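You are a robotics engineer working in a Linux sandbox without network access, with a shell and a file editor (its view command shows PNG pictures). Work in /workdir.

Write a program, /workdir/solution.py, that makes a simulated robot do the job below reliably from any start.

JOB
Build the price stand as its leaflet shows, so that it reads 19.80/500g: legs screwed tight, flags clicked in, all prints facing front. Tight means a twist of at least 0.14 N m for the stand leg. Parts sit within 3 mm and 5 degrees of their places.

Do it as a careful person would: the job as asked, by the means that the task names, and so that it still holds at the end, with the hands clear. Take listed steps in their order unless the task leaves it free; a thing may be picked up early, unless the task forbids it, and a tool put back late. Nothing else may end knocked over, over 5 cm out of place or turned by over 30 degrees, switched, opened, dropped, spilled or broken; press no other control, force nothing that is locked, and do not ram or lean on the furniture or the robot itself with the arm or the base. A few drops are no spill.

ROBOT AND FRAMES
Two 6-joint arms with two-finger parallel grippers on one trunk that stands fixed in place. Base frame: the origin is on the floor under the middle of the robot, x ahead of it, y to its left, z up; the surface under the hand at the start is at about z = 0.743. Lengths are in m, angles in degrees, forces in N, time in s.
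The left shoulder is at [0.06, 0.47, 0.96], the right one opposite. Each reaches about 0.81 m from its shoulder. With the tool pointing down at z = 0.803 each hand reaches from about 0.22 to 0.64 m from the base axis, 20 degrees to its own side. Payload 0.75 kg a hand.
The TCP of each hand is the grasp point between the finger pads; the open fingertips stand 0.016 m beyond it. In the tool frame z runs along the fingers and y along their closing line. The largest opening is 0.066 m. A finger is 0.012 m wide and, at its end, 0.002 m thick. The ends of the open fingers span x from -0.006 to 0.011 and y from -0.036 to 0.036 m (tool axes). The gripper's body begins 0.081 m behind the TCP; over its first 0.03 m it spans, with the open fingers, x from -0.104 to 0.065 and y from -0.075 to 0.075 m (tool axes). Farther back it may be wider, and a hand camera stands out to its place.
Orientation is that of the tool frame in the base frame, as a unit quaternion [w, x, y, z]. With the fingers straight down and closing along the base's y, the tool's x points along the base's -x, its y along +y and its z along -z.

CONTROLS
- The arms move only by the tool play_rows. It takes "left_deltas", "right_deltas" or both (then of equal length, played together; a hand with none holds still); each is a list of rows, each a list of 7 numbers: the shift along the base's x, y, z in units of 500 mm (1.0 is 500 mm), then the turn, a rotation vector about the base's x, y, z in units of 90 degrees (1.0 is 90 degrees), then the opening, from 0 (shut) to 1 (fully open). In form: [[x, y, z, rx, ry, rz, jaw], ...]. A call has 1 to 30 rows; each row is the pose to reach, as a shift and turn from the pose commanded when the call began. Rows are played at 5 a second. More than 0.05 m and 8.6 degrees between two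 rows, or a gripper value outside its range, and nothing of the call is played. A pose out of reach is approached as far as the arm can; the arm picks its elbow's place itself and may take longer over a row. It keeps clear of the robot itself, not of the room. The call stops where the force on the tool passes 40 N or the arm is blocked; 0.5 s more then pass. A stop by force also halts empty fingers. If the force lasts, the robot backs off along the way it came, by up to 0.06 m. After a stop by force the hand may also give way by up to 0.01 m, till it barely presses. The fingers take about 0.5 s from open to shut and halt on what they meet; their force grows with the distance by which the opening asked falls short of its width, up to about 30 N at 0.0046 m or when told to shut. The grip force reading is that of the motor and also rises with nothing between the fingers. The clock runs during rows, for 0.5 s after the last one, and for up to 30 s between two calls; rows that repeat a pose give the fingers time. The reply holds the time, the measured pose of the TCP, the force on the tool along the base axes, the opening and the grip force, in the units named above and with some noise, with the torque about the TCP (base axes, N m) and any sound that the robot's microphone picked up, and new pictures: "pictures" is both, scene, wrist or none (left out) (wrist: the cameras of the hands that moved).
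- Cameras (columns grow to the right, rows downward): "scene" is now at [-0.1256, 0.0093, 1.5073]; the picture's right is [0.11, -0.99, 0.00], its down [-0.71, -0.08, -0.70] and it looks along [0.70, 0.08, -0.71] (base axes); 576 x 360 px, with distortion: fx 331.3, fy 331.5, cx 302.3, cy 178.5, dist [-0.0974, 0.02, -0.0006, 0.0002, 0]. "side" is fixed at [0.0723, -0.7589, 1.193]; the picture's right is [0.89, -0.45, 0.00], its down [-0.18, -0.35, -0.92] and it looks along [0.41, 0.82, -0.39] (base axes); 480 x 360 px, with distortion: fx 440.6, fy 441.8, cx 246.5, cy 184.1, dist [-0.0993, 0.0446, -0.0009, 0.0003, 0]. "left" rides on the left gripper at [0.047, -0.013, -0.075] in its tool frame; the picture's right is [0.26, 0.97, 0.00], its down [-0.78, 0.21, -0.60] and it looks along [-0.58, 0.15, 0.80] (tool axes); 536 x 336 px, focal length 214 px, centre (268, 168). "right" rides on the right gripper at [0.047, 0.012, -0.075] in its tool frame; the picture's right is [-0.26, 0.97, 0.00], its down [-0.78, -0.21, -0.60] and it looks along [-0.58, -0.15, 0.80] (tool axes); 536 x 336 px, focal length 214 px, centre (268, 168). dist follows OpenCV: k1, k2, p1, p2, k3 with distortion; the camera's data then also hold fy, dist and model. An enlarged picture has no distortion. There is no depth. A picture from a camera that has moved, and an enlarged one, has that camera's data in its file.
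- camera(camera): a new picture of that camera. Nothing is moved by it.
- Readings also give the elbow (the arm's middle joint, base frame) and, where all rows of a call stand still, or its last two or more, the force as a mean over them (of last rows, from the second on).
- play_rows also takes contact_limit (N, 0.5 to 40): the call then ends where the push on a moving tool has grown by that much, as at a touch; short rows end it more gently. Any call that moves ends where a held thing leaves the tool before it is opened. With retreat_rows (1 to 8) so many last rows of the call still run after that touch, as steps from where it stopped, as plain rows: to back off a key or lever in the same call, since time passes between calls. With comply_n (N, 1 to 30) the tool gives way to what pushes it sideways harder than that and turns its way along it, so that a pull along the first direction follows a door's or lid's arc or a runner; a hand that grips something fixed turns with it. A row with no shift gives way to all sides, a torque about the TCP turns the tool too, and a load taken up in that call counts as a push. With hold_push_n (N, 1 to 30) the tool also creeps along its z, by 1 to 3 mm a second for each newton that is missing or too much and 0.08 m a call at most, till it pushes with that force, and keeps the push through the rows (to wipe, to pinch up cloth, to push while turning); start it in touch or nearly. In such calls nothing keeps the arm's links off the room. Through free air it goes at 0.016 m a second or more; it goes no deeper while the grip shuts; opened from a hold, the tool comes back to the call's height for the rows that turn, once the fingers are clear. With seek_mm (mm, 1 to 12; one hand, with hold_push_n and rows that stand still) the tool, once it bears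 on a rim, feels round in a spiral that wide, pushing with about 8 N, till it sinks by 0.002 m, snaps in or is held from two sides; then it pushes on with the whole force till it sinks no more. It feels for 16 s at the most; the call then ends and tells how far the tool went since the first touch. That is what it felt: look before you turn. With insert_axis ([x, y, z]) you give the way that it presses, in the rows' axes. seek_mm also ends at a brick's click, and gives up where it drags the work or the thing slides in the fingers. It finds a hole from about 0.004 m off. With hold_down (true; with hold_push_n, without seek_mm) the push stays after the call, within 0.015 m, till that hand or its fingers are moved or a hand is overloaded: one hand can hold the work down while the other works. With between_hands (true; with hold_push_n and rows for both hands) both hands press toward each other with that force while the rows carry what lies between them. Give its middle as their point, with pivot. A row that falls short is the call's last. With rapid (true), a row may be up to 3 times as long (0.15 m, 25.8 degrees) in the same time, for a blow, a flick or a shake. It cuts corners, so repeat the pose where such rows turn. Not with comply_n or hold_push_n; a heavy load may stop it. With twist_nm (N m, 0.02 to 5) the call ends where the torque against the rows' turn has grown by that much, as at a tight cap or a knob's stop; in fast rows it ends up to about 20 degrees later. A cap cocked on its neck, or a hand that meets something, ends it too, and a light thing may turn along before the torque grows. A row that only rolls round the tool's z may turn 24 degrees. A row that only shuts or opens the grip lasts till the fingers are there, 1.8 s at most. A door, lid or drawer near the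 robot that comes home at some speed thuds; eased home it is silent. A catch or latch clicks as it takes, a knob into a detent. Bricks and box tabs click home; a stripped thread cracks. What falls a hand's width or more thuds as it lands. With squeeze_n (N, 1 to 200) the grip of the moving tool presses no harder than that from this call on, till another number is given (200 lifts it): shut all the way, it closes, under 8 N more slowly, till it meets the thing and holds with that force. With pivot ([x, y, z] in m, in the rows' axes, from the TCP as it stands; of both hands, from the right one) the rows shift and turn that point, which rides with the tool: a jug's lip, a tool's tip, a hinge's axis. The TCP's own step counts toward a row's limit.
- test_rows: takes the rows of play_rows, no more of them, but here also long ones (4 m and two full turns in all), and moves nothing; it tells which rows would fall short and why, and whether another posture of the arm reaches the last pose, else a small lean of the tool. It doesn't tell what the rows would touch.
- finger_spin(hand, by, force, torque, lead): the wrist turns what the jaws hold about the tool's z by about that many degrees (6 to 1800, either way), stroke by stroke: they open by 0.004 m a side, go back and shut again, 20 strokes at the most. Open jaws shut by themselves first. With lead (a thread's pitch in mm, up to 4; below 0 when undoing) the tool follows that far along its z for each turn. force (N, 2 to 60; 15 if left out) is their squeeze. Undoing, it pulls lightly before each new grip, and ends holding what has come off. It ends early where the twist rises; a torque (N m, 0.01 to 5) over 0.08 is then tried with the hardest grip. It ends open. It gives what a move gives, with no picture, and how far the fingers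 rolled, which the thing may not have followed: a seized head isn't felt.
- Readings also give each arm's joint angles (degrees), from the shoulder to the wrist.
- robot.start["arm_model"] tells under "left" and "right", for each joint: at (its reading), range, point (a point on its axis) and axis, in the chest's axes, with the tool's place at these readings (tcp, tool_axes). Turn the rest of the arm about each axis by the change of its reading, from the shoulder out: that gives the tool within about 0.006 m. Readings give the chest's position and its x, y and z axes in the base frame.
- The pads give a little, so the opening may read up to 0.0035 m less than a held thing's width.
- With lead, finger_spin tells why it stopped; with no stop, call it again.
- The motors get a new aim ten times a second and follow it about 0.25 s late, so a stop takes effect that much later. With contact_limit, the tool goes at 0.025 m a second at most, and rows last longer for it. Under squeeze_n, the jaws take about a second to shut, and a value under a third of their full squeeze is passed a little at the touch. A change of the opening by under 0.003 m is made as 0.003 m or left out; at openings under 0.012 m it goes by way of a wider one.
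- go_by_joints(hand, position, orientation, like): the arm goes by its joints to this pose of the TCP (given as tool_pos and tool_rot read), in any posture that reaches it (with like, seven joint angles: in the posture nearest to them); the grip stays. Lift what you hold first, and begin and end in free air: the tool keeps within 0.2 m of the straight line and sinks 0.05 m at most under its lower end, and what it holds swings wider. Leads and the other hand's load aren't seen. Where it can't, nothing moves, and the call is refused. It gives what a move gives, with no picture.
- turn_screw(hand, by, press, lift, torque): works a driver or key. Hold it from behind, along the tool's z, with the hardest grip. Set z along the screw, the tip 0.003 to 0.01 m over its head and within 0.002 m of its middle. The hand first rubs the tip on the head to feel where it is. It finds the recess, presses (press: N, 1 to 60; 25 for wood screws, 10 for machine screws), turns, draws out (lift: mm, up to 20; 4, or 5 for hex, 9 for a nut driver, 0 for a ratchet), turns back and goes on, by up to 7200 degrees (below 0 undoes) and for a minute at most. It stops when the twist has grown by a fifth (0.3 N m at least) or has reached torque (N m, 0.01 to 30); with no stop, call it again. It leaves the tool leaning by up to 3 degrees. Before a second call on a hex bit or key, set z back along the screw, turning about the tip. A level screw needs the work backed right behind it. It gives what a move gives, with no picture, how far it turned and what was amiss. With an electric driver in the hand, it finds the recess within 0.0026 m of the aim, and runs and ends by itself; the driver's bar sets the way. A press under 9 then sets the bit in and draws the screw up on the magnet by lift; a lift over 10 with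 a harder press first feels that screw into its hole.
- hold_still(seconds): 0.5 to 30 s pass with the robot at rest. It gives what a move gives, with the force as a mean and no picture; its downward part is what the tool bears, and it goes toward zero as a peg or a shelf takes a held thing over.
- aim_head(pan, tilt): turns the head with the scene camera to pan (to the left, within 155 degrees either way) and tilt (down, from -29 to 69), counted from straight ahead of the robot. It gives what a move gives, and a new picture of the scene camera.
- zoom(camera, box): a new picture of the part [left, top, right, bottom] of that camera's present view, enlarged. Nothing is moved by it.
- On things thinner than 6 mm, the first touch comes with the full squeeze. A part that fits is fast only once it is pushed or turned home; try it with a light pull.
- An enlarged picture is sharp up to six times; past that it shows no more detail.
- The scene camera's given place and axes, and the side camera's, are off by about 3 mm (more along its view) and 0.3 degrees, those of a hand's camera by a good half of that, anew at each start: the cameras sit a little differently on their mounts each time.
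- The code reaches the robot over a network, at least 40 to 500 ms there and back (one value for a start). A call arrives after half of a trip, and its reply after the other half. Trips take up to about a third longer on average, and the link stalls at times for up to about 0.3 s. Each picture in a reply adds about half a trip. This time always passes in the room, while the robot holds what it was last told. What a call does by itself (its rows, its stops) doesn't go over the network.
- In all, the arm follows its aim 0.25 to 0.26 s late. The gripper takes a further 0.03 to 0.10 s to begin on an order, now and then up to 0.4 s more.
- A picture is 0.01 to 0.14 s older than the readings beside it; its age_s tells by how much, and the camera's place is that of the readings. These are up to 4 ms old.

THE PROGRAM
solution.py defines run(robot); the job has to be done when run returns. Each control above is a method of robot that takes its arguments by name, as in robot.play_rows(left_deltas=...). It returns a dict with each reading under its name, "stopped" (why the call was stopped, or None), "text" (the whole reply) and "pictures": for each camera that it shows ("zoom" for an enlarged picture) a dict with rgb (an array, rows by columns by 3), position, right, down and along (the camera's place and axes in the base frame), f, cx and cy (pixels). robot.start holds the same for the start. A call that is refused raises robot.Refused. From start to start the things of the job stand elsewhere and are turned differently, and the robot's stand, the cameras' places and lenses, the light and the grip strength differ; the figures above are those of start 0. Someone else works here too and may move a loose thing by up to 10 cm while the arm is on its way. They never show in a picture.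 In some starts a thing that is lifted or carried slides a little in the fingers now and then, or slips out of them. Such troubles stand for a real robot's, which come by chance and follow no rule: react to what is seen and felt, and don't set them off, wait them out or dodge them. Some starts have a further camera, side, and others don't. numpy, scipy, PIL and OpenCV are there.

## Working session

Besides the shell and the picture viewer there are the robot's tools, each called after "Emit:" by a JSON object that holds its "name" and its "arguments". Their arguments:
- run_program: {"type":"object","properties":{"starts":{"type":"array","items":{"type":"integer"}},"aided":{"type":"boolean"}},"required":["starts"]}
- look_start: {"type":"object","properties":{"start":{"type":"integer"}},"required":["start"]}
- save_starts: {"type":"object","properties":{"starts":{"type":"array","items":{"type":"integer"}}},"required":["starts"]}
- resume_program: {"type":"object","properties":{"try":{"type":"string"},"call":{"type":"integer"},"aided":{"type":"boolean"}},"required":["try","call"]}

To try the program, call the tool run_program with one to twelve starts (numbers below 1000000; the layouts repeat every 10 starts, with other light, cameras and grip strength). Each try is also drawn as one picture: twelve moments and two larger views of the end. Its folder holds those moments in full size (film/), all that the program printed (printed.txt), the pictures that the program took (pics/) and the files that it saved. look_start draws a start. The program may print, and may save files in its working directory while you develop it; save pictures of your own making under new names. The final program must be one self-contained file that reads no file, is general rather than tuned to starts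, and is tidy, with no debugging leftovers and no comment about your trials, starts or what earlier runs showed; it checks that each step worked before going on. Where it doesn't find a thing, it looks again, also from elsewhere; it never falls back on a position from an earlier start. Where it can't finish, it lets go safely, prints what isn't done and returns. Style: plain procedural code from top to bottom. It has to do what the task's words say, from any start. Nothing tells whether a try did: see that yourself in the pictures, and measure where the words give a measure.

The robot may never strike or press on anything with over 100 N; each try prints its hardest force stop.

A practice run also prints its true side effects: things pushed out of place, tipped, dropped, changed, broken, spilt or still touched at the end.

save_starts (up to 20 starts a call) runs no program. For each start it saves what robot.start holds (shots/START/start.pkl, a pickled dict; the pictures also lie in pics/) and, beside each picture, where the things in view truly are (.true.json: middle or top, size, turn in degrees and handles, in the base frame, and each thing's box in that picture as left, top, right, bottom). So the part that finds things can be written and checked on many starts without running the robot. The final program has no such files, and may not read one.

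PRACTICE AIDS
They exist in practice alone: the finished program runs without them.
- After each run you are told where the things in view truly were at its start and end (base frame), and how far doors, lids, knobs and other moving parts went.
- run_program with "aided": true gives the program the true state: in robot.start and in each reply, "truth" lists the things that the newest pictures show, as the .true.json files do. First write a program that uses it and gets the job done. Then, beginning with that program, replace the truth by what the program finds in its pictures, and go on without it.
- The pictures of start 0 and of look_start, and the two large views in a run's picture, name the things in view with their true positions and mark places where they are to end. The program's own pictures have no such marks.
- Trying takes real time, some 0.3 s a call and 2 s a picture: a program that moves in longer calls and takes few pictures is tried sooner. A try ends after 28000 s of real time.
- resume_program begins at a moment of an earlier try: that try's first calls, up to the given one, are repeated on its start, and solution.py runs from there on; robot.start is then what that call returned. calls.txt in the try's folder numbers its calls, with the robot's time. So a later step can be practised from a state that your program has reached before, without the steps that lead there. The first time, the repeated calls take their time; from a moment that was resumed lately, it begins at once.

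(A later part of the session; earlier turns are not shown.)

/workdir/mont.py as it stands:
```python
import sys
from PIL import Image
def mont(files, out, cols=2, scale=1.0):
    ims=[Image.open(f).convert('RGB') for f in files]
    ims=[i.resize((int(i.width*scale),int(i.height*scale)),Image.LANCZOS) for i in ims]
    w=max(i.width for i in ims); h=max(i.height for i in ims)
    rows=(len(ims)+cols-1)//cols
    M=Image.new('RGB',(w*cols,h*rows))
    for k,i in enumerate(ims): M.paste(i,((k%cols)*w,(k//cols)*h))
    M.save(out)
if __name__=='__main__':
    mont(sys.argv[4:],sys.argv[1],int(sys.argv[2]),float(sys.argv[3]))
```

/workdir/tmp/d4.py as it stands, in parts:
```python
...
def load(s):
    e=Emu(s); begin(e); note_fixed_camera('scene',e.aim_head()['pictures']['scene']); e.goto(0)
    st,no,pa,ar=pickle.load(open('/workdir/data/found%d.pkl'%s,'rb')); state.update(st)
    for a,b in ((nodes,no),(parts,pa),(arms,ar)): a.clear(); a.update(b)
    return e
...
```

```bash
cd /workdir && awk '/PROGRESS right leg/{f=1} f' runs/024_start118/log.txt | cut -c1-200 | head -120
```

```text
PROGRESS right leg True 780.0
   part card board [142.7   0.2   0.1   0.2  -0.3   0.2]  
   part star board [-124.7   60.1   16.3   -0.    -0.1   -0.1]  
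   part round board [-124.8  -60.1   16.4   -0.1   -0.1    0.1]  
   part rail board [  77.9  -29.1   -0.2   -0.2    0.  -179. ]  
   part foot board [-31.    3.1   0.2  -0.    0.4   1.2]  
   part tile16 board [ 96.1 178.5  27.7  -0.6  -1.3  99.2]  point
   part tile30 0 board [-87.9 -84.1  28.5  -0.   -0.7  11.5]  nine
   part tile30 1 board [-155.8  209.9   26.1   -0.4    0.    -6.4]  eight
   part tile30 2 board [-114.2 -225.6   28.8   -0.8   -3.8   -0.4]  five
   part tile44 board [  0.7 225.3  29.2   0.4  -1.8  -0. ]  weight
   part tile30 3 board [-56.3 226.1  29.1   1.6  -3.9  -0. ]  three
   part tile30 4 board [116.9 225.7  29.3   0.7  -2.5  -0.2]  seven
   part tile30 5 board [ -13.  -275.5   19.5   -2.2    0.2  138.5]  yuan
   part tile30 6 board [  62.3 -299.1    4.6    6.8   82.5  -36.2]  zero
   part leg 0 foot [  0.1  80.1  11.9   0.1  -0.1 -58.7]  
   part leg 1 foot [ -0.3 -80.2  12.4  -0.4  -0.5  90.1]  
   part tile30 7 rail [  5.2 -52.5  43.7  -4.1 -14.6   4. ]  three
CHECKPOINT right leg 450
# 450 t=780 set_aside tile30 0 [[[ 30.9  -3.7 -47.9   0.   -0.4  -1.2] [ 22. 153.  48.]] [[  40.4   -3.7 -116.9    0.    -0.4   -1.2] [  6.5 120.   21. ]]]
## 450 t=780 plan tile30 0 [-39.9  36.9 110.   -0.    0.4   1.2]
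## 450 plan -> {hand=right tool=[ -86.4  -92.9   57.5  -97.9 -120.2  -26.9] width=10.00 cost=7.95 target=[-135. -140.   28.    0.    0.   90.] final=False} cpu 1
## 450 t=780 grip tile30 0 {hand=right tool=[ -86.4  -92.9   57.5  -97.9 -120.2  -26.9] width=10.00 cost=7.95 target=[-135. -140.   28.    0.    0.   90.] final=False} <function carry_out.<locals>.<la
  move 451 left 15 miss [ 2.5 -0.1  0.3] open 40.2  trim [0. 0. 0.] 
  move 453 right 13 miss [ 0.2  1.5 -2. ] open 18.6  trim [0. 0. 0.] 
  look 455 scene board 0.82 rail 0.88 foot 1.00 star 0.88 round 0.88 leg_0 0.77 leg_1 0.82 tile30_2 0.96 tile30_5 1.00 tile30_6 0.91 tile30_7 0.74 tile16 0.85 *tile30_0 0.97
  look 456 right board 0.97 foot 1.00 round 0.64 leg_1 0.93 *tile30_0 0.99
  move 457 right 5 miss [-0.7 -0.6 -0.3] open 18.6  trim [ 0.2 -0.7  1.3] 
  look 458 scene board 0.83 rail 0.92 foot 0.99 star 0.88 round 0.86 leg_0 0.77 leg_1 0.84 tile30_2 0.92 tile30_5 1.00 tile30_6 0.98 tile30_7 0.80 tile16 0.85 *tile30_0 0.96
  look 459 right board 1.00 foot 1.00 round 0.47 leg_1 0.96 *tile30_0 1.00
  move 460 right 3 miss [ 0.7 -0.2  1.2] open 18.6  trim [0.7 0.1 0.7] 
  look 461 scene board 0.81 rail 0.92 foot 0.99 star 0.88 round 0.88 leg_0 0.80 leg_1 0.76 tile30_2 0.88 tile30_5 0.99 tile30_6 0.98 tile30_7 0.70 tile16 0.85 *tile30_0 0.96
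  look 462 right board 0.97 foot 1.00 round 0.47 leg_1 0.96 *tile30_0 0.99
  move 463 right 1 miss [-0.8  0.9  1. ] open 18.6  trim [ 0.1  0.2 -0.5] 
  look 464 scene board 0.80 rail 0.94 foot 1.00 star 0.88 round 0.88 leg_0 0.80 leg_1 0.78 tile30_2 0.89 tile30_5 0.99 tile30_6 0.98 tile30_7 0.75 tile16 0.85 *tile30_0 0.94
  look 465 right board 0.98 foot 1.00 round 0.72 leg_1 0.95 *tile30_0 1.00
## 466 grip -> True cpu 2
  move 467 right 6 miss [-0.4  0.   0.1] open 8.8 [ -88.8  -84.5   63.3    0.8    0.  -168.3] inhand [  -7.9    0.    29.7 -110.4  110.4  -29.6] trim [ 0.1  0.2 -0.5] 
  look 468 scene board 0.86 rail 0.99 foot 0.99 star 0.88 round 0.85 leg_0 0.80 leg_1 0.72 tile30_2 0.96 tile30_5 1.00 tile30_6 0.96 tile30_7 0.64 tile16 0.86 *tile30_0 0.97
  look 469 right board 1.00 foot 1.00 round 0.39 leg_1 0.89 *tile30_0 0.98
## 469 t=804 plan tile30 0 [-39.9  36.9 110.   -0.    0.4   1.2]
## 469 plan -> {hand=right tool=[ -87.8  -92.5   92.8  -97.7 -120.3  -26.7] width=10.00 cost=9.26 target=[-135. -140.   28.    0.    0.   90.] final=False} cpu 0
## 469 t=804 put tile30 0 board [-135. -140.   28.    0.    0.   90.] 0
  move 471 right 44 miss [-0.4 -0.6 -1.2] open 8.8 [-135.1 -140.9   46.9   -0.4    0.    90. ] inhand [  -8.     0.3   29.7 -110.7  110.3  -30. ] trim [0. 0. 0.] 
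  look 473 scene board 0.96 foot 1.00 round 0.90 leg_1 0.93
  look 474 right board 1.00 *tile30_0 0.98
  move 475 right 4 miss [-0.  -0.4 -0.5] open 8.8 [-134.9 -140.1   31.1    0.1    0.2   90.2] inhand [  -8.1    0.4   30.2 -110.4  110.9  -30. ] trim [0.2 0.4 0.9] 
  look 476 scene board 0.91 foot 1.00 round 0.90 leg_1 0.89
  look 477 right board 0.98 *tile30_0 0.98
  move 478 right 2 miss [ 0.6 -0.5  1.5] open 8.8 [-134.3 -140.2   28.1   -0.     0.    89.9] inhand [  -8.1    0.4   30.5 -110.4  111.1  -29.7] trim [-0.1  0.5  0.9] 
  look 479 scene board 0.91 foot 1.00 round 0.90 leg_1 0.86
  look 480 right board 1.00 *tile30_0 0.98
### 480 t=822 let_go tile30 0 board
  move 483 right 6 miss [ 0.5 -0.4 -0.2] open 18.8  trim [-0.1  0.5  0.9] 
  look 484 scene board 0.88 rail 1.00 foot 1.00 star 0.84 round 0.91 leg_0 0.76 leg_1 0.87
  look 485 right board 0.94 foot 1.00 round 1.00 tile30_2 0.56 *tile30_0 0.96
### 485 let_go -> None cpu 0
## 485 put -> True cpu 2
# 485 set_aside -> True cpu 5
# 485 t=828 fit rail
## 485 t=828 plan rail [-31.    2.9  62.2   0.    0.1   1.1]
## 485 plan -> None cpu 0
## 485 t=828 clear_way rail rail
### 485 t=828 plan rail [-31.    2.9  62.2   0.    0.1   1.1] [tile30 7]
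### 485 plan -> None cpu 1
### 485 t=828 plan rail [-31.    2.9  62.2   0.    0.1   1.1] [card]
### 485 plan -> None cpu 0
### 485 t=828 plan rail [-31.    2.9  62.2   0.    0.1   1.1] [star]
### 485 plan -> None cpu 0
### 485 t=828 plan rail [-31.    2.9  62.2   0.    0.1   1.1] [round]
### 485 plan -> None cpu 0
### 485 t=828 plan rail [-31.    2.9  62.2   0.    0.1   1.1] [card tile30 7]
### 485 plan -> None cpu 1
### 485 t=828 plan rail [-31.    2.9  62.2   0.    0.1   1.1] [star card tile30 7]
### 485 plan -> None cpu 1
## 485 clear_way -> False cpu 3
## 485 t=828 plan rail [-31.    2.9  62.2   0.    0.1   1.1]
## 485 plan -> None cpu 0
## 485 t=828 clear_way rail rail
### 485 t=828 plan rail [-31.    2.9  62.2   0.    0.1   1.1] [tile30 7]
### 485 plan -> None cpu 1
### 485 t=828 plan rail [-31.    2.9  62.2   0.    0.1   1.1] [card]
### 485 plan -> None cpu 0
### 485 t=828 plan rail [-31.    2.9  62.2   0.    0.1   1.1] [star]
### 485 plan -> None cpu 0
### 485 t=828 plan rail [-31.    2.9  62.2   0.    0.1   1.1] [round]
### 485 plan -> None cpu 0
### 485 t=828 plan rail [-31.    2.9  62.2   0.    0.1   1.1] [card tile30 7]
### 485 plan -> None cpu 1
### 485 t=828 plan rail [-31.    2.9  62.2   0.    0.1   1.1] [star card tile30 7]
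### 485 plan -> None cpu 1
## 485 clear_way -> False cpu 3
## 485 t=828 plan rail [-31.    2.9  62.2   0.    0.1   1.1]
## 485 plan -> None cpu 0
## 485 t=828 clear_way rail rail
### 485 t=828 plan rail [-31.    2.9  62.2   0.    0.1   1.1] [tile30 7]
### 485 plan -> None cpu 1
### 485 t=828 plan rail [-31.    2.9  62.2   0.    0.1   1.1] [card]
### 485 plan -> None cpu 0
### 485 t=828 plan rail [-31.    2.9  62.2   0.    0.1   1.1] [star]
### 485 plan -> None cpu 0
### 485 t=828 plan rail [-31.    2.9  62.2   0.    0.1   1.1] [round]
### 485 plan -> None cpu 0
### 485 t=828 plan rail [-31.    2.9  62.2   0.    0.1   1.1] [card tile30 7]
### 485 plan -> None cpu 1
### 485 t=828 plan rail [-31.    2.9  62.2   0.    0.1   1.1] [star card tile30 7]
### 485 plan -> None cpu 1
## 485 clear_way -> False cpu 3
# 485 fit -> False cpu 10
PROGRESS rail False 827.5
   part card board [142.7   0.2   0.1   0.2  -0.3   0.2]  
   part star board [-124.7   60.1   16.3   -0.    -0.1   -0.1]  
   part round board [-124.7  -60.1   15.8   -0.1    0.    -0.1]  
   part rail board [  77.3  -29.     0.    -0.2    0.2 -178.7]  
   part foot board [-31.1   2.9   0.2   0.    0.1   1.1]  
   part tile16 board [ 96.1 178.5  27.7 116.2 136.8   1.8]  point
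   part tile30 0 board [-134.3 -139.5   28.     1.5    2.    89.7]  nine
   part tile30 1 board [-155.8  209.9   26.1    0.     0.7  173.6]  eight
   part tile30 2 board [-114.3 -225.6   28.9   -0.8   -4.1   -0.4]  five
   part tile44 board [  0.7 225.3  29.2   0.5  -1.9  -0. ]  weight
```

```bash
cd /workdir && ls runs/024_start113/ov | sed -n '/^08[0-3]/p' | tr '\n' ' '; cd runs/024_start113/ov && python3 ../../../mont.py /workdir/tmp/a.png 3 0.75 0804_scene.jpg 0814_scene.jpg 0815_right.jpg 0820_scene.jpg 0823_scene.jpg 0824_right.jpg 0828_scene.jpg 0829_right.jpg 0833_scene.jpg
```

```text
0800_left.jpg 0804_scene.jpg 0805_right.jpg 0807_scene.jpg 0808_right.jpg 0810_scene.jpg 0811_right.jpg 0814_scene.jpg 0815_right.jpg 0818_scene.jpg 0819_scene.jpg 0820_scene.jpg 0821_right.jpg 0823_scene.jpg 0824_right.jpg 0828_scene.jpg 0829_right.jpg 0833_scene.jpg 0834_right.jpg 0838_scene.jpg 
```

View /workdir/tmp/a.png

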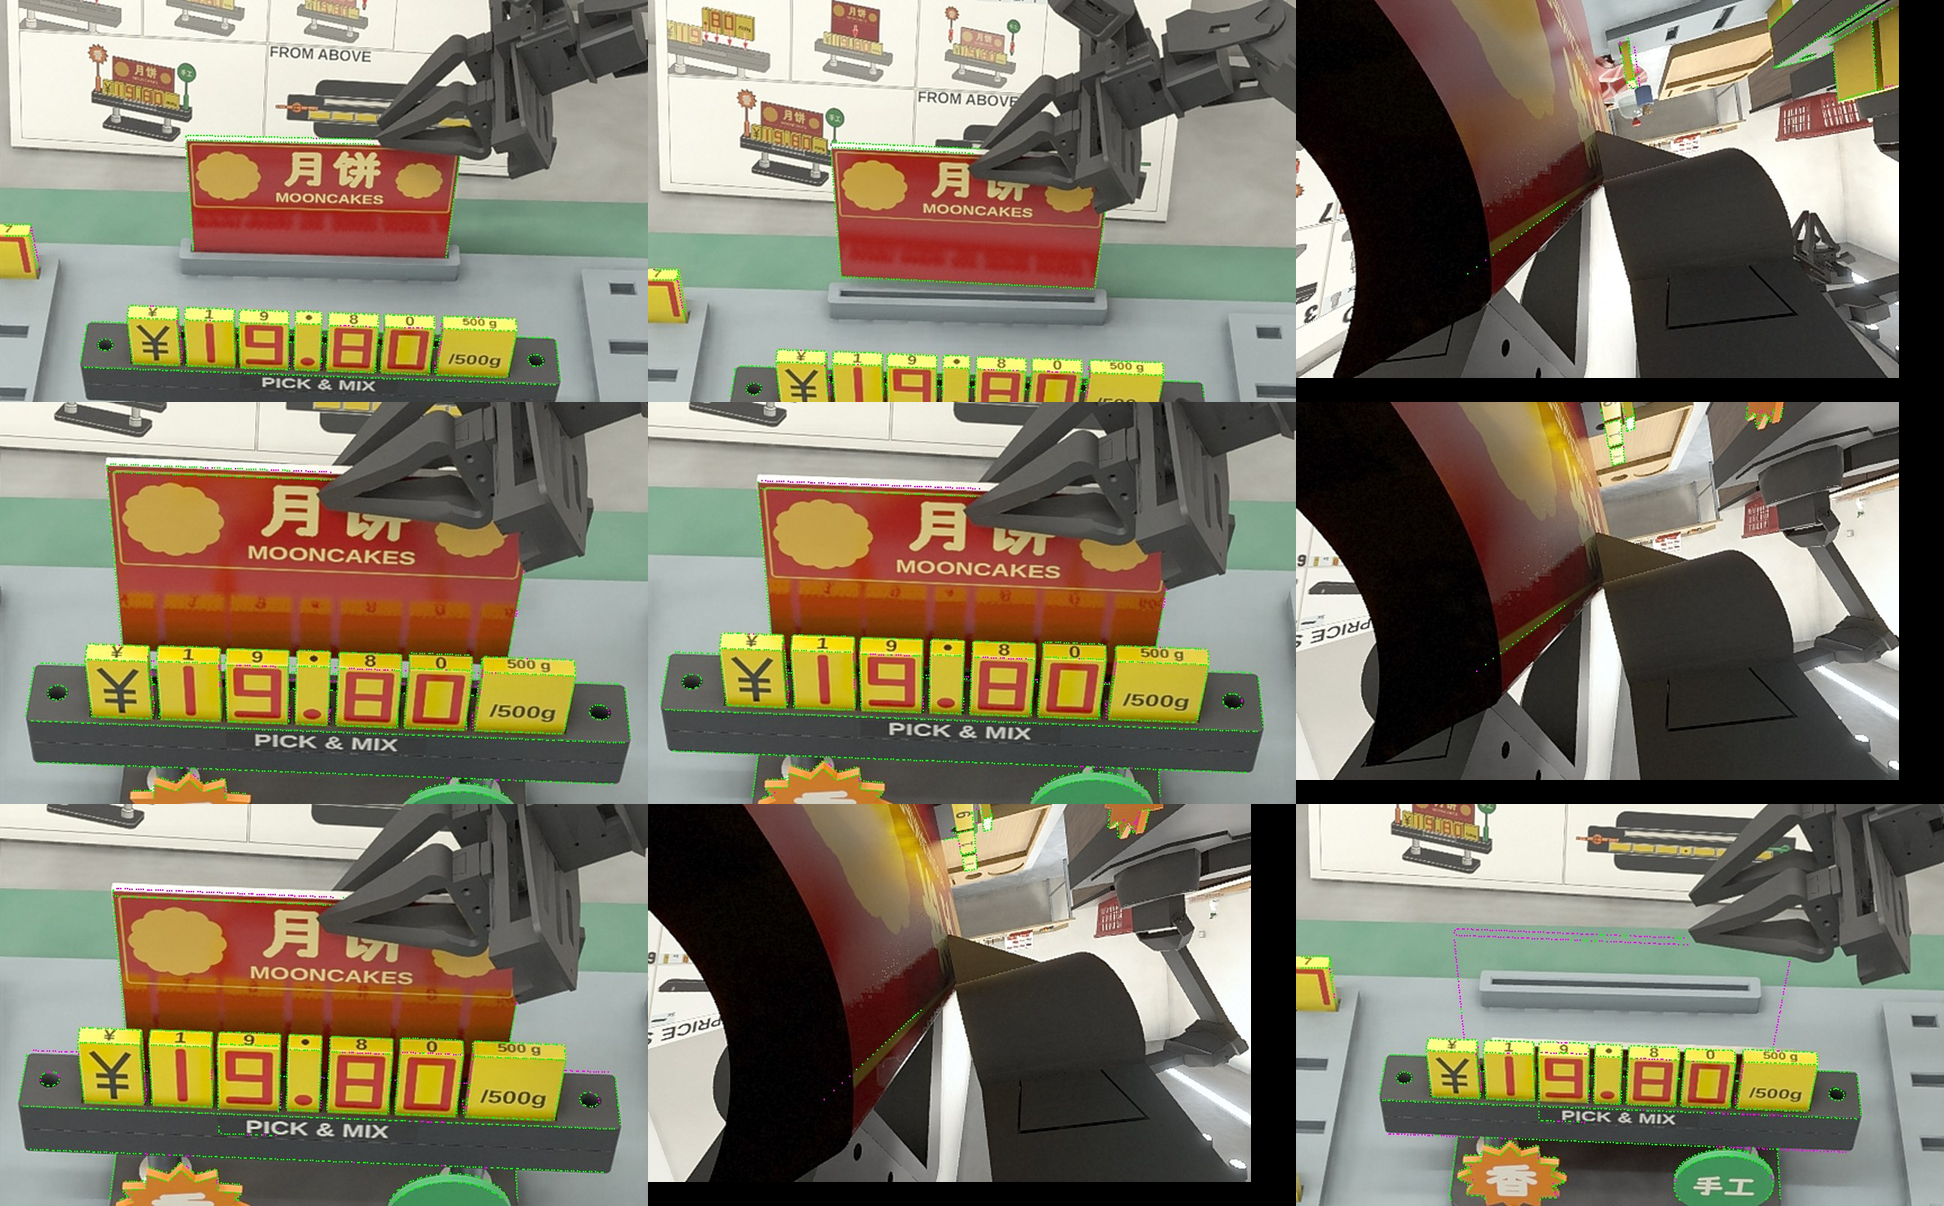

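```bash
cd /workdir && sed -n 1,70p runs/024_start118/log.txt | cut -c1-230; ls runs/024_start118/pics | head -100 | tr '\n' ' '; python3 -c "
import json;d=json.load(open('shots/8/pics/000_scene.true.json'));print(d['things'][:3])"
```

```text
  move 7 left 6 miss [ 1.1  1.7 -0.1] open 66.0  trim [0. 0. 0.] 
  move 8 right 8 miss [ 0.6 -0.1  1.8] open 66.0  trim [0. 0. 0.] 
# 14 t=11 survey
  look 17 scene board 0.84
## 18 t=11 adopt {kind=card rest=board mark=1.51}
## 19 t=11 adopt {kind=star rest=board mark=1.78}
## 20 t=11 adopt {kind=round rest=board mark=1.79}
## 21 t=11 adopt {kind=rail rest=lying mark=1.77}
## 22 t=11 adopt {kind=foot rest=lying mark=1.64}
## 23 t=11 adopt {kind=tile16 rest=lying mark=1.78}
## 24 t=11 adopt {kind=tile30 rest=lying mark=1.87}
## 26 t=11 adopt {kind=tile30 rest=lying mark=1.89}
## 27 t=11 adopt {kind=tile30 rest=board mark=1.65}
## 28 t=11 adopt {kind=tile44 rest=board mark=1.85}
## 29 t=11 adopt {kind=tile30 rest=board mark=1.64}
## 30 t=11 adopt {kind=tile30 rest=board mark=1.63}
## 31 t=11 adopt {kind=tile30 rest=lying mark=1.85}
## 32 t=11 adopt {kind=tile30 rest=leaning mark=1.66}
## 34 t=11 adopt {kind=leg rest=lying mark=1.51}
## 39 t=11 adopt {kind=leg rest=lying mark=1.45}
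  move 40 left 8 miss [-0.8 -1.1  1. ] open 0.0  trim [0. 0. 0.] 
  look 41 left board 0.83 rail 0.81 foot 0.97 leg_0 0.91 tile44 0.95 tile30_3 1.00
  move 48 left 8 miss [0.4 0.4 1.5] open 0.0  trim [0. 0. 0.] 
  move 49 right 11 miss [-1.1 -0.8 -0.5] open 0.0  trim [0. 0. 0.] 
  look 50 right board 0.90 rail 1.00 foot 0.94 leg_1 0.90 tile30_0 0.97 tile30_2 0.99
  move 52 right 11 miss [-0.1  0.9  0.7] open 0.0  trim [0. 0. 0.] 
  move 53 left 21 miss [ 0.2  0.2 -1. ] open 0.0  trim [0. 0. 0.] 
  look 54 left board 0.93 rail 0.97 foot 0.79 card 0.75 leg_1 0.62 tile30_5 1.00 tile30_6 0.74
  move 59 left 20 miss [ 1.4  0.1 -0.1] open 0.0  trim [0. 0. 0.] 
  move 60 right 21 miss [-0.8  1.4 -0.2] open 0.0  trim [0. 0. 0.] 
  look 61 right board 0.93 rail 0.99 foot 0.86 card 0.94 tile44 0.95 tile30_4 0.74 tile16 0.70
  move 65 right 21 miss [-0.3 -0.5  0.7] open 0.0  trim [0. 0. 0.] 
  move 66 left 14 miss [ 1.1 -0.4  0.5] open 0.0  trim [0. 0. 0.] 
  look 67 left board 0.93 rail 0.93 foot 0.95 card 0.97 star 0.84 round 0.85 leg_1 0.76 tile30_0 0.83
## 68 t=102 adopt {kind=tile30 rest=rail mark=1.30}
# 68 survey -> None cpu 43
PROGRESS ready True 102.4
   part card board [140.6  -0.2   1.1   0.1  -0.1  -0. ]  
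   part star board [-124.5   60.    16.4    0.1   -0.2   -0.2]  
   part round board [-124.3  -60.2   16.5    0.1   -0.4    0.1]  
   part rail board [  77.4  -29.1   -0.3    0.4    0.1 -178.7]  
   part foot board [-24.8  -0.    0.1  -0.   -0.   -0. ]  
   part tile16 board [ 96.  178.3  27.6   0.1  -0.8  98.6]  point
   part tile30 0 board [-88.  -84.   28.1   0.1  -0.3  11.6]  nine
   part tile30 1 board [-156.6  209.4   27.4   -0.1   -0.2   -6.4]  eight
   part tile30 2 board [-115.8 -225.3   28.8    0.1   -0.7    0.2]  five
   part tile44 board [  0.4 225.3  29.3   0.3  -0.9   0.2]  weight
   part tile30 3 board [-57.4 225.4  29.3   0.4  -1.2  -0.2]  three
   part tile30 4 board [116.7 225.4  29.2   0.3  -0.9   0.1]  seven
   part tile30 5 board [ -13.8 -275.2   20.    -1.4    0.1  137.9]  yuan
   part tile30 6 board [  61.5 -298.9    5.5    6.6   82.1  -36.6]  zero
   part leg 0 board [-132.4  170.7   16.4  -17.5   98.2  -11.6]  
   part leg 1 board [ -99.9 -155.4    0.1    0.    -0.    22.4]  
   part tile30 7 rail [ -8.5 -53.3  48.4   0.7   0.4  -1.2]  yuan
CHECKPOINT ready 68
# 68 t=102 fit left leg
## 68 t=102 plan leg 0 [-24.7  80.   17.6  -0.   -0.   -0. ]
## 68 plan -> {hand=left tool=[-100.3  171.9   21.6 -180.    -3.5   -0.7] width=18 cost=9.16 target=[  45.   150.    13.9 -134.4    0.   119.7] final=False} cpu 0
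>> 68 left leg leg 0 take left False 9.16
## 68 t=102 grip leg 0 {hand=left tool=[-100.3  171.9   21.6 -180.    -3.5   -0.7] width=18 cost=9.16 target=[  45.   150.    13.9 -134.4    0.   119.7] final=False} <function carry_out.<locals>.<lambda> at 0x7f1f584377e0>
  move 70 left 37 miss [-0.4  0.5 -0.8] open 27.0  trim [0. 0. 0.] 
  look 72 scene board 0.93 rail 1.00 foot 1.00 star 0.87 round 0.85 tile30_1 0.98 tile16 0.80 *leg_0 0.83
  look 73 left board 0.92 *leg_0 0.88
  move 74 left 5 miss [-0.2 -0.5 -0.5] open 27.0  trim [ 0.4 -0.2  0.3] 
  look 75 scene board 0.92 rail 1.00 foot 1.00 star 0.86 round 0.87 tile30_1 0.95 tile16 0.85 *leg_0 0.85
  look 76 left board 0.79 *leg_0 0.87
  move 77 left 3 miss [-1.   0.4  0.2] open 27.0  trim [0.3 0.3 0.4] 
  look 78 scene board 0.95 rail 1.00 foot 1.00 star 0.90 round 0.86 tile30_1 0.95 tile16 0.85 *leg_0 0.81
  look 79 left board 0.96 *leg_0 0.85
## 80 grip -> True cpu 1
000_left.json 000_left.png 000_right.json 000_right.png 000_scene.json 000_scene.png 000_side.json 000_side.png 003_zoom.json 003_zoom.png 006_zoom.json 006_zoom.png 010_scene.json 010_scene.png 011_zoom.json 011_zoom.png 012_zoom.json 012_zoom.png 013_zoom.json 013_zoom.png 014_zoom.json 014_zoom.png 015_zoom.json 015_zoom.png 016_zoom.json 016_zoom.png 017_zoom.json 017_zoom.png 018_zoom.json 018_zoom.png 019_zoom.json 019_zoom.png 020_zoom.json 020_zoom.png 021_zoom.json 021_zoom.png 022_zoom.json 022_zoom.png 023_zoom.json 023_zoom.png 025_zoom.json 025_zoom.png 027_zoom.json 027_zoom.png 028_zoom.json 028_zoom.png 029_zoom.json 029_zoom.png 030_zoom.json 030_zoom.png 031_zoom.json 031_zoom.png 032_zoom.json 032_zoom.png 034_zoom.json 034_zoom.png 035_zoom.json 035_zoom.png 036_zoom.json 036_zoom.png 037_zoom.json 037_zoom.png 038_zoom.json 038_zoom.png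 040_zoom.json 040_zoom.png 041_zoom.json 041_zoom.png 042_zoom.json 042_zoom.png 043_zoom.json 043_zoom.png 044_zoom.json 044_zoom.png 047_zoom.json 047_zoom.png 048_zoom.json 048_zoom.png 049_zoom.json 049_zoom.png 050_zoom.json 050_zoom.png 051_zoom.json 051_zoom.png 052_zoom.json 052_zoom.png 053_zoom.json 053_zoom.png 057_zoom.json 057_zoom.png 058_zoom.json 058_zoom.png 063_zoom.json 063_zoom.png 064_zoom.json 064_zoom.png 065_zoom.json 065_zoom.png 066_zoom.json 066_zoom.png [{'name': 'tile rail', 'centre': [0.582, 0.061, 0.768], 'size': [0.3, 0.038, 0.034], 'yaw': 91.0, 'tilt': 0, 'foot_top_z': [0.751, 0.785], 'box': [214, 115, 300, 137]}, {'name': 'yuan tile', 'centre': [0.491, -0.185, 0.771], 'size': [0.03, 0.01, 0.056], 'yaw': 48.0, 'tilt': 0, 'foot_top_z': [0.743, 0.799], 'box': [325, 130, 336, 145]}, {'name': 'number one tile', 'centre': [0.607, 0.268, 0.779], 'size': [0.03, 0.01, 0.056], 'yaw': 5.0, 'tilt': 0, 'foot_top_z': [0.751, 0.807], 'box': [195, 115, 202, 132]}]
```

```bash
cd /workdir/runs/024_start118/pics && cat ../calls.txt | sed -n 14,32p | cut -c1-150; python3 ../../../mont.py /workdir/tmp/a.png 3 1.1 017_zoom.png 018_zoom.png 019_zoom.png 020_zoom.png 021_zoom.png 022_zoom.png 023_zoom.png 025_zoom.png 027_zoom.png
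```

```text
14 12.9 s zoom
15 13.1 s zoom
16 13.2 s zoom
17 13.4 s zoom
18 14.1 s zoom
19 15.1 s zoom
20 15.6 s zoom
21 16.2 s zoom
22 17.2 s zoom
23 28.2 s zoom
24 29.2 s zoom
25 30.1 s zoom
26 31.0 s zoom
27 31.9 s zoom
28 32.8 s zoom
29 34.0 s zoom
30 34.6 s zoom
31 35.4 s zoom
32 36.2 s zoom
```

View /workdir/tmp/a.png

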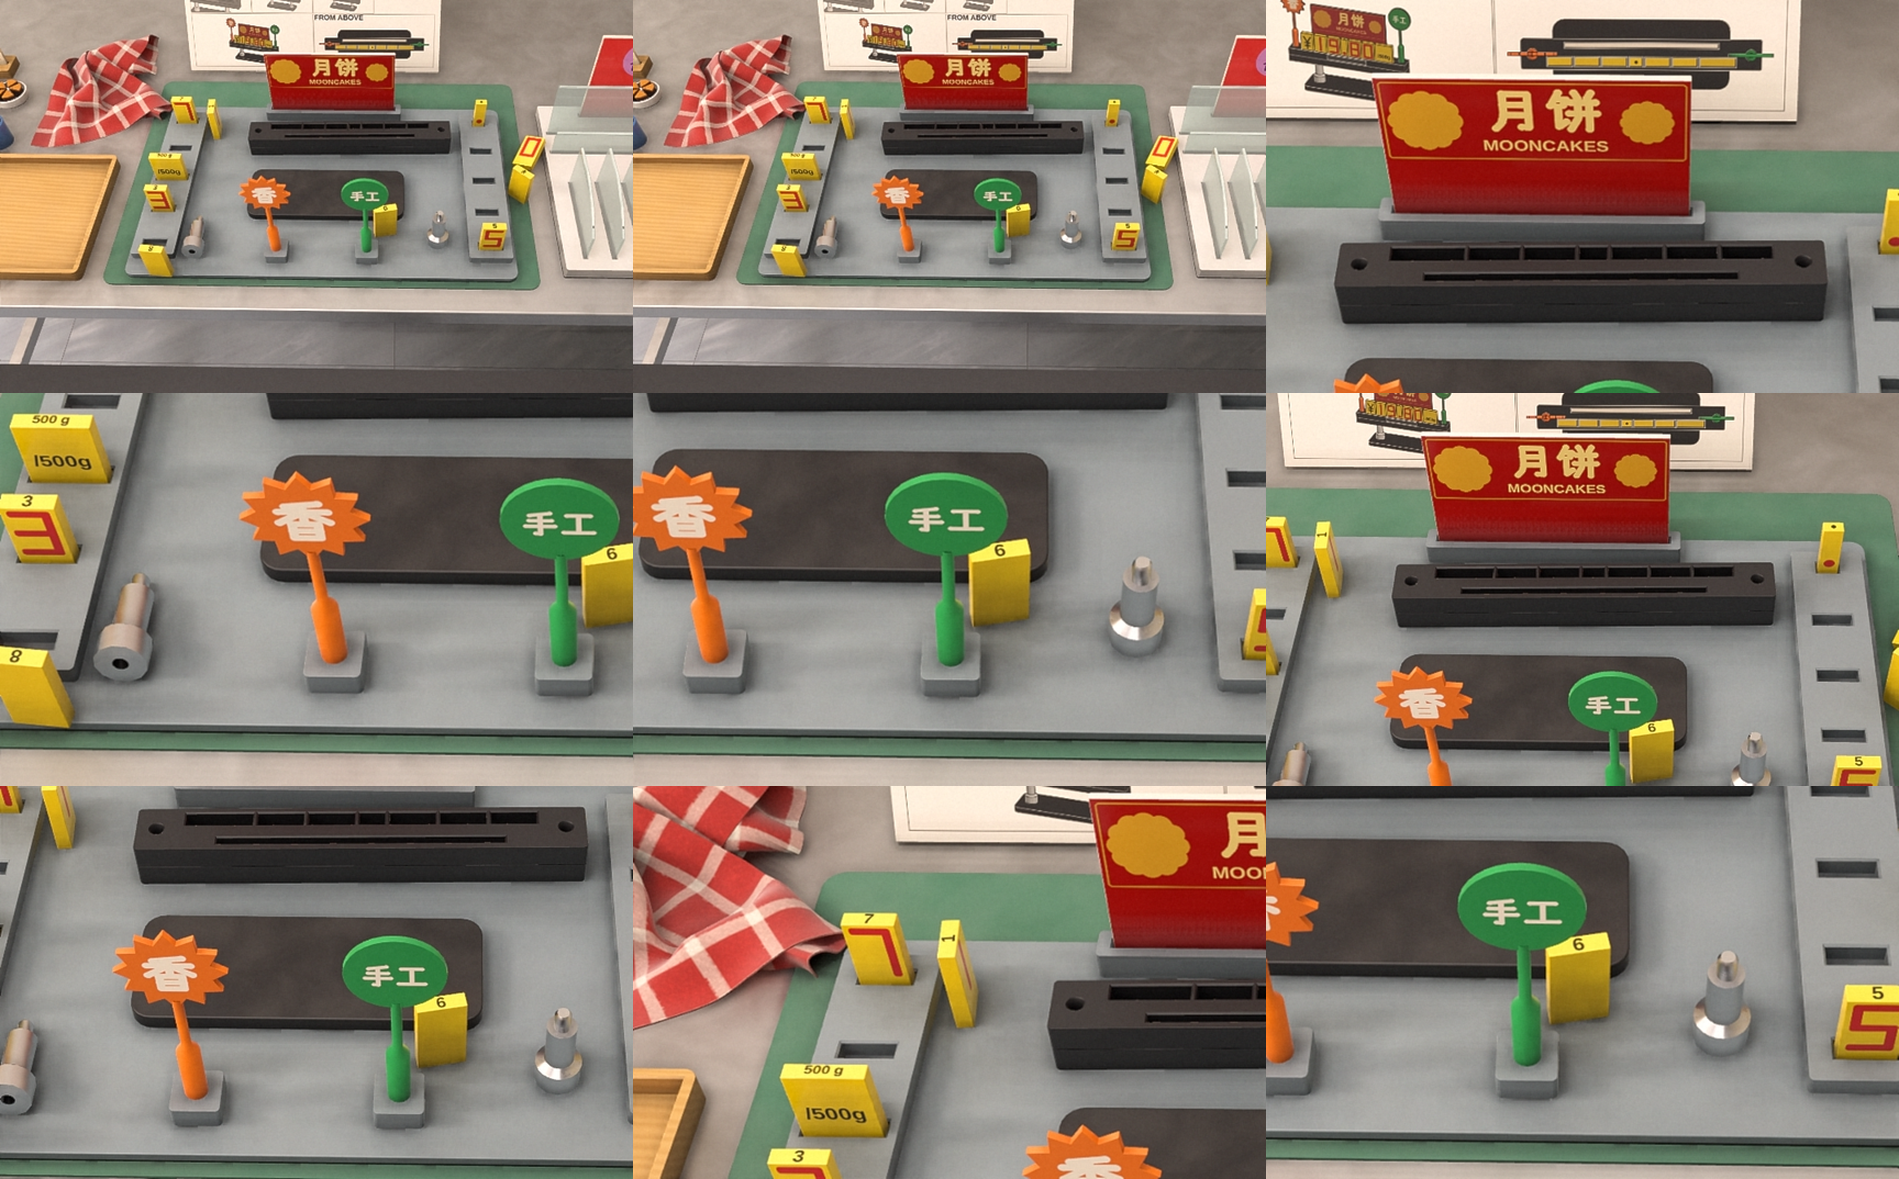

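```bash
cd /workdir && for s in 110 111 113 114 115 116 118; do echo "=== $s"; grep -E "stroke|twist|TEXT|wind" runs/024_start$s/log.txt | grep -v "heard: snap" | cut -c1-130 | awk '{printf "%s | ", $0} /wind ->/{print ""}' | sed 's/>> //g; s/   TEXT//g' | cut -c1-1100; echo; done
```

```text
=== 110
# 111 t=141 wind leg 1 80.00 {width=18} | 124 leg 1 stroke 32 33 29.70 5.20 0 | 133 leg 1 stroke 32 33 29.70 5.17 0 | 142 leg 1 stroke 32 33 29.70 4.42 0 | 151 leg 1 stroke 32 33 29.40 3.66 0 | 160 leg 1 stroke 32 33 30.50 3.00 0 | 169 leg 1 stroke 32 33 30.50 2.30 0 |  176 stopped in row 3 (left hand): the torque grew by the amount asked; the commanded pose is now the measured one | 180 twist 0.20 | 183 twist 0.21 | 186 twist 0.22 | 189 twist 0.25 | 192 twist 0.26 | 195 leg 1 stroke 3 33 30.20 1.24 0.26 | # 196 wind -> 0.26 cpu 3 | 
# 235 t=363 wind leg 0 -80.00 {width=18} | 249 leg 0 stroke 32 33 30.50 5.06 0 | 258 leg 0 stroke 32 33 30.50 4.86 0 | 267 leg 0 stroke 32 33 30.20 3.91 0 | 276 leg 0 stroke 32 33 30.50 2.91 0 | 285 leg 0 stroke 32 33 30.50 2.15 0 |  293 stopped in row 12 (right hand): the torque grew by the amount asked; the commanded pose is now the measured one | 297 twist 0.20 | 300 twist 0.23 | 303 twist 0.23 | 306 twist 0.25 | 309 twist 0.25 | 312 leg 0 stroke 32 33 30.50 0.67 0.25 | # 313 wind -> 0.25 cpu 3 | 

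=== 111
# 130 t=156 wind leg 0 80.00 {width=18} | 143 leg 0 stroke 32 33 30.40 5.28 0 | 152 leg 0 stroke 32 33 30.40 4.46 0 | 161 leg 0 stroke 32 33 30.40 3.92 0 | 170 leg 0 stroke 32 33 30.40 3.23 0 | 179 leg 0 stroke 32 33 30.40 2.55 0 |  187 stopped in row 13 (left hand): the torque grew by the amount asked; the commanded pose is now the measured one | 191 twist 0.32 | 194 leg 0 stroke 32 33 30.40 0.39 0.32 | # 195 wind -> 0.32 cpu 3 | 
# 258 t=379 wind leg 1 -80.00 {width=18} | 272 leg 1 stroke 32 33 30.40 5.23 0 | 281 leg 1 stroke 32 33 30.40 4.68 0 | 290 leg 1 stroke 32 33 30.40 3.79 0 | 299 leg 1 stroke 32 33 30.40 3.05 0 | 308 leg 1 stroke 32 33 30.40 2.14 0 |  316 stopped in row 12 (right hand): the torque grew by the amount asked; the commanded pose is now the measured one | 320 twist 0.23 | 323 twist 0.23 | 326 twist 0.24 | 329 twist 0.28 | 332 leg 1 stroke 32 33 30.40 0.45 0.28 | # 333 wind -> 0.28 cpu 3 | 

=== 113
# 78 t=129 wind leg 1 80.00 {width=18} | 90 leg 1 stroke 32 33 30.30 5.46 0 | 99 leg 1 stroke 32 33 30.30 4.83 0 | 108 leg 1 stroke 32 33 30.30 3.96 0 | 117 leg 1 stroke 32 33 30.30 3.15 0 | 126 leg 1 stroke 32 33 30.30 2.44 0 |  134 stopped in row 13 (left hand): the torque grew by the amount asked; the commanded pose is now the measured one | 138 twist 0.24 | 141 twist 0.26 | 144 leg 1 stroke 32 33 30.30 0.21 0.26 | # 145 wind -> 0.26 cpu 2 | 
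# 183 t=346 wind leg 0 -80.00 {width=18} | 195 leg 0 stroke 32 33 30.30 5.52 0 | 204 leg 0 stroke 32 33 30.30 5.07 0 | 213 leg 0 stroke 32 33 30.30 4.21 0 | 222 leg 0 stroke 32 33 30.30 3.25 0 | 231 leg 0 stroke 32 33 30.30 2.40 0 |  239 stopped in row 13 (right hand): the torque grew by the amount asked; the commanded pose is now the measured one | 243 twist 0.18 | 246 twist 0.25 | 249 twist 0.25 | 252 twist 0.31 | 255 leg 0 stroke 32 33 30.40 0.70 0.31 | # 256 wind -> 0.31 cpu 3 | 
 832 heard: thud | 

=== 114
# 84 t=125 wind leg 1 80.00 {width=18} | 97 leg 1 stroke 32 33 30.40 5.11 0 | 106 leg 1 stroke 32 33 30.40 4.99 0 | 115 leg 1 stroke 32 33 30.40 4.17 0 | 124 leg 1 stroke 32 33 30.40 3.27 0 | 133 leg 1 stroke 32 33 30.30 2.51 0 |  141 stopped in row 12 (left hand): the torque grew by the amount asked; the commanded pose is now the measured one | 145 twist 0.33 | 148 leg 1 stroke 31 33 30.30 1.05 0.33 | # 149 wind -> 0.33 cpu 3 | 
# 256 t=435 wind leg 0 -80.00 {width=18} | 270 leg 0 stroke 32 33 29.60 4.84 0 | 279 leg 0 stroke 32 33 29.60 4.08 0 | 288 leg 0 stroke 32 33 29.60 3.44 0 | 297 leg 0 stroke 32 33 29.60 2.63 0 | 306 leg 0 stroke 32 33 30.40 1.92 0 |  314 stopped in row 13 (left hand): the torque grew by the amount asked; the commanded pose is now the measured one | 318 twist 0.19 | 321 twist 0.21 | 324 twist 0.21 | 327 twist 0.27 | 330 leg 0 stroke 32 33 30.40 0.00 0.27 | # 330 wind -> 0.27 cpu 3 | 

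=== 115
# 147 t=196 wind leg 1 80.00 {width=18} | 160 leg 1 stroke 32 33 29.50 5.33 0 | 169 leg 1 stroke 32 33 30.50 4.83 0 | 178 leg 1 stroke 32 33 30.40 4.25 0 | 187 leg 1 stroke 32 33 30.20 3.28 0 | 196 leg 1 stroke 32 33 30.20 2.48 0 |  204 stopped in row 13 (right hand): the torque grew by the amount asked; the commanded pose is now the measured one | 208 twist 0.24 | 211 twist 0.29 | 214 leg 1 stroke 32 33 30.20 1.18 0.29 | # 215 wind -> 0.29 cpu 3 | 
# 252 t=403 wind leg 0 -80.00 {width=18} | 264 leg 0 stroke 32 33 30.50 5.35 0 | 273 leg 0 stroke 32 33 30.50 4.55 0 | 282 leg 0 stroke 32 33 30.50 4.14 0 | 291 leg 0 stroke 32 33 30.50 3.27 0 | 300 leg 0 stroke 32 33 30.50 2.09 0 |  308 stopped in row 13 (right hand): the torque grew by the amount asked; the commanded pose is now the measured one | 312 twist 0.25 | 315 twist 0.27 | 318 leg 0 stroke 32 33 30.50 0.53 0.27 | # 319 wind -> 0.27 cpu 4 | 

=== 116
# 72 t=101 wind leg 1 80.00 {width=18} | 85 leg 1 stroke 32 33 30.40 5.27 0 | 94 leg 1 stroke 32 33 30.40 5.12 0 | 103 leg 1 stroke 32 33 30.40 4.36 0 | 112 leg 1 stroke 32 33 30.40 3.73 0 | 121 leg 1 stroke 32 33 30.40 2.79 0 |  129 stopped in row 12 (left hand): the torque grew by the amount asked; the commanded pose is now the measured one | 133 twist 0.26 | 136 leg 1 stroke 32 33 30.40 1.07 0.26 | # 137 wind -> 0.26 cpu 3 | 
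# 173 t=290 wind leg 0 -80.00 {width=18} | 188 leg 0 stroke 32 33 30.40 5.22 0 | 197 leg 0 stroke 32 33 30.40 4.57 0 | 206 leg 0 stroke 32 33 30.40 3.70 0 | 215 leg 0 stroke 32 33 30.40 2.87 0 | 224 leg 0 stroke 32 33 30.40 2.09 0 | 233 leg 0 stroke 32 33 30.40 1.24 0 |  240 stopped in row 4 (right hand): the torque grew by the amount asked; the commanded pose is now the measured one | 244 twist 0.16 | 247 twist 0.26 | 250 twist 0.26 | 253 twist 0.26 | 256 twist 0.26 | 259 leg 0 stroke 4 33 29.70 0.58 0.26 | # 260 wind -> 0.26 cpu 3 | 
 658 heard: thud |  658 stopped in row 11 (right hand): the held thing left the tool; the commanded pose is now the measured one | 

=== 118
# 150 t=212 wind leg 0 80.00 {width=18} | 164 leg 0 stroke 32 33 30.40 5.60 0 | 173 leg 0 stroke 32 33 30.40 4.74 0 | 182 leg 0 stroke 32 33 30.40 3.90 0 | 191 leg 0 stroke 32 33 30.40 3.20 0 | 200 leg 0 stroke 32 33 30.40 2.33 0 | 209 leg 0 stroke 32 33 30.40 1.66 0 |  216 stopped in row 3 (left hand): the torque grew by the amount asked; the commanded pose is now the measured one | 220 twist 0.25 | 223 twist 0.25 | 226 twist 0.25 | 229 twist 0.25 | 232 twist 0.25 | 235 leg 0 stroke 3 33 29.60 0.80 0.25 | # 236 wind -> 0.25 cpu 5 | 
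# 280 t=457 wind leg 1 -80.00 {width=18} | 292 leg 1 stroke 10 11 30.40 5.56 0 | 299 leg 1 stroke 10 11 29.60 5.58 0 | 306 leg 1 stroke 10 11 30.40 5.25 0 | 313 leg 1 stroke 10 11 29.60 4.52 0 | 320 leg 1 stroke 10 11 30.40 4.29 0 | 327 leg 1 stroke 10 11 29.60 4.06 0 | 334 leg 1 stroke 10 11 30.40 3.97 0 | 341 leg 1 stroke 10 11 29.60 3.78 0 | 348 leg 1 stroke 10 11 30.40 3.52 0 | 355 leg 1 stroke 10 11 29.60 3.33 0 | 362 leg 1 stroke 10 11 30.40 3.72 0 | 369 leg 1 stroke 10 11 29.60 2.95 0 | 376 leg 1 stroke 10 11 30.40 2.64 0 | 383 leg 1 stroke 10 11 29.60 2.56 0 | 390 leg 1 stroke 10 11 30.40 2.42 0 | # 392 wind -> 0 cpu 8 | 
# 392 t=662 wind leg 1 -80.00 {width=28} | 403 leg 1 stroke 24 25 39.80 2.15 0 | 410 leg 1 stroke 24 25 40.00 1.96 0 | 417 leg 1 stroke 24 25 40.00 1.68 0 | 424 leg 1 stroke 24 25 39.80 1.33 0 |  430 stopped in row 22 (left hand): the torque grew by the amount asked; the commanded pose is now the measured one | 434 twist 0.13 | 437 twist 0.22 | 440 twist 0.24 | 443 twist 0.24 | 446 twist 0.27 | 449 leg 1 stroke 24 25 40.20 0.38 0.27 | # 450 wind -> 0.27 cpu 4 | 
```

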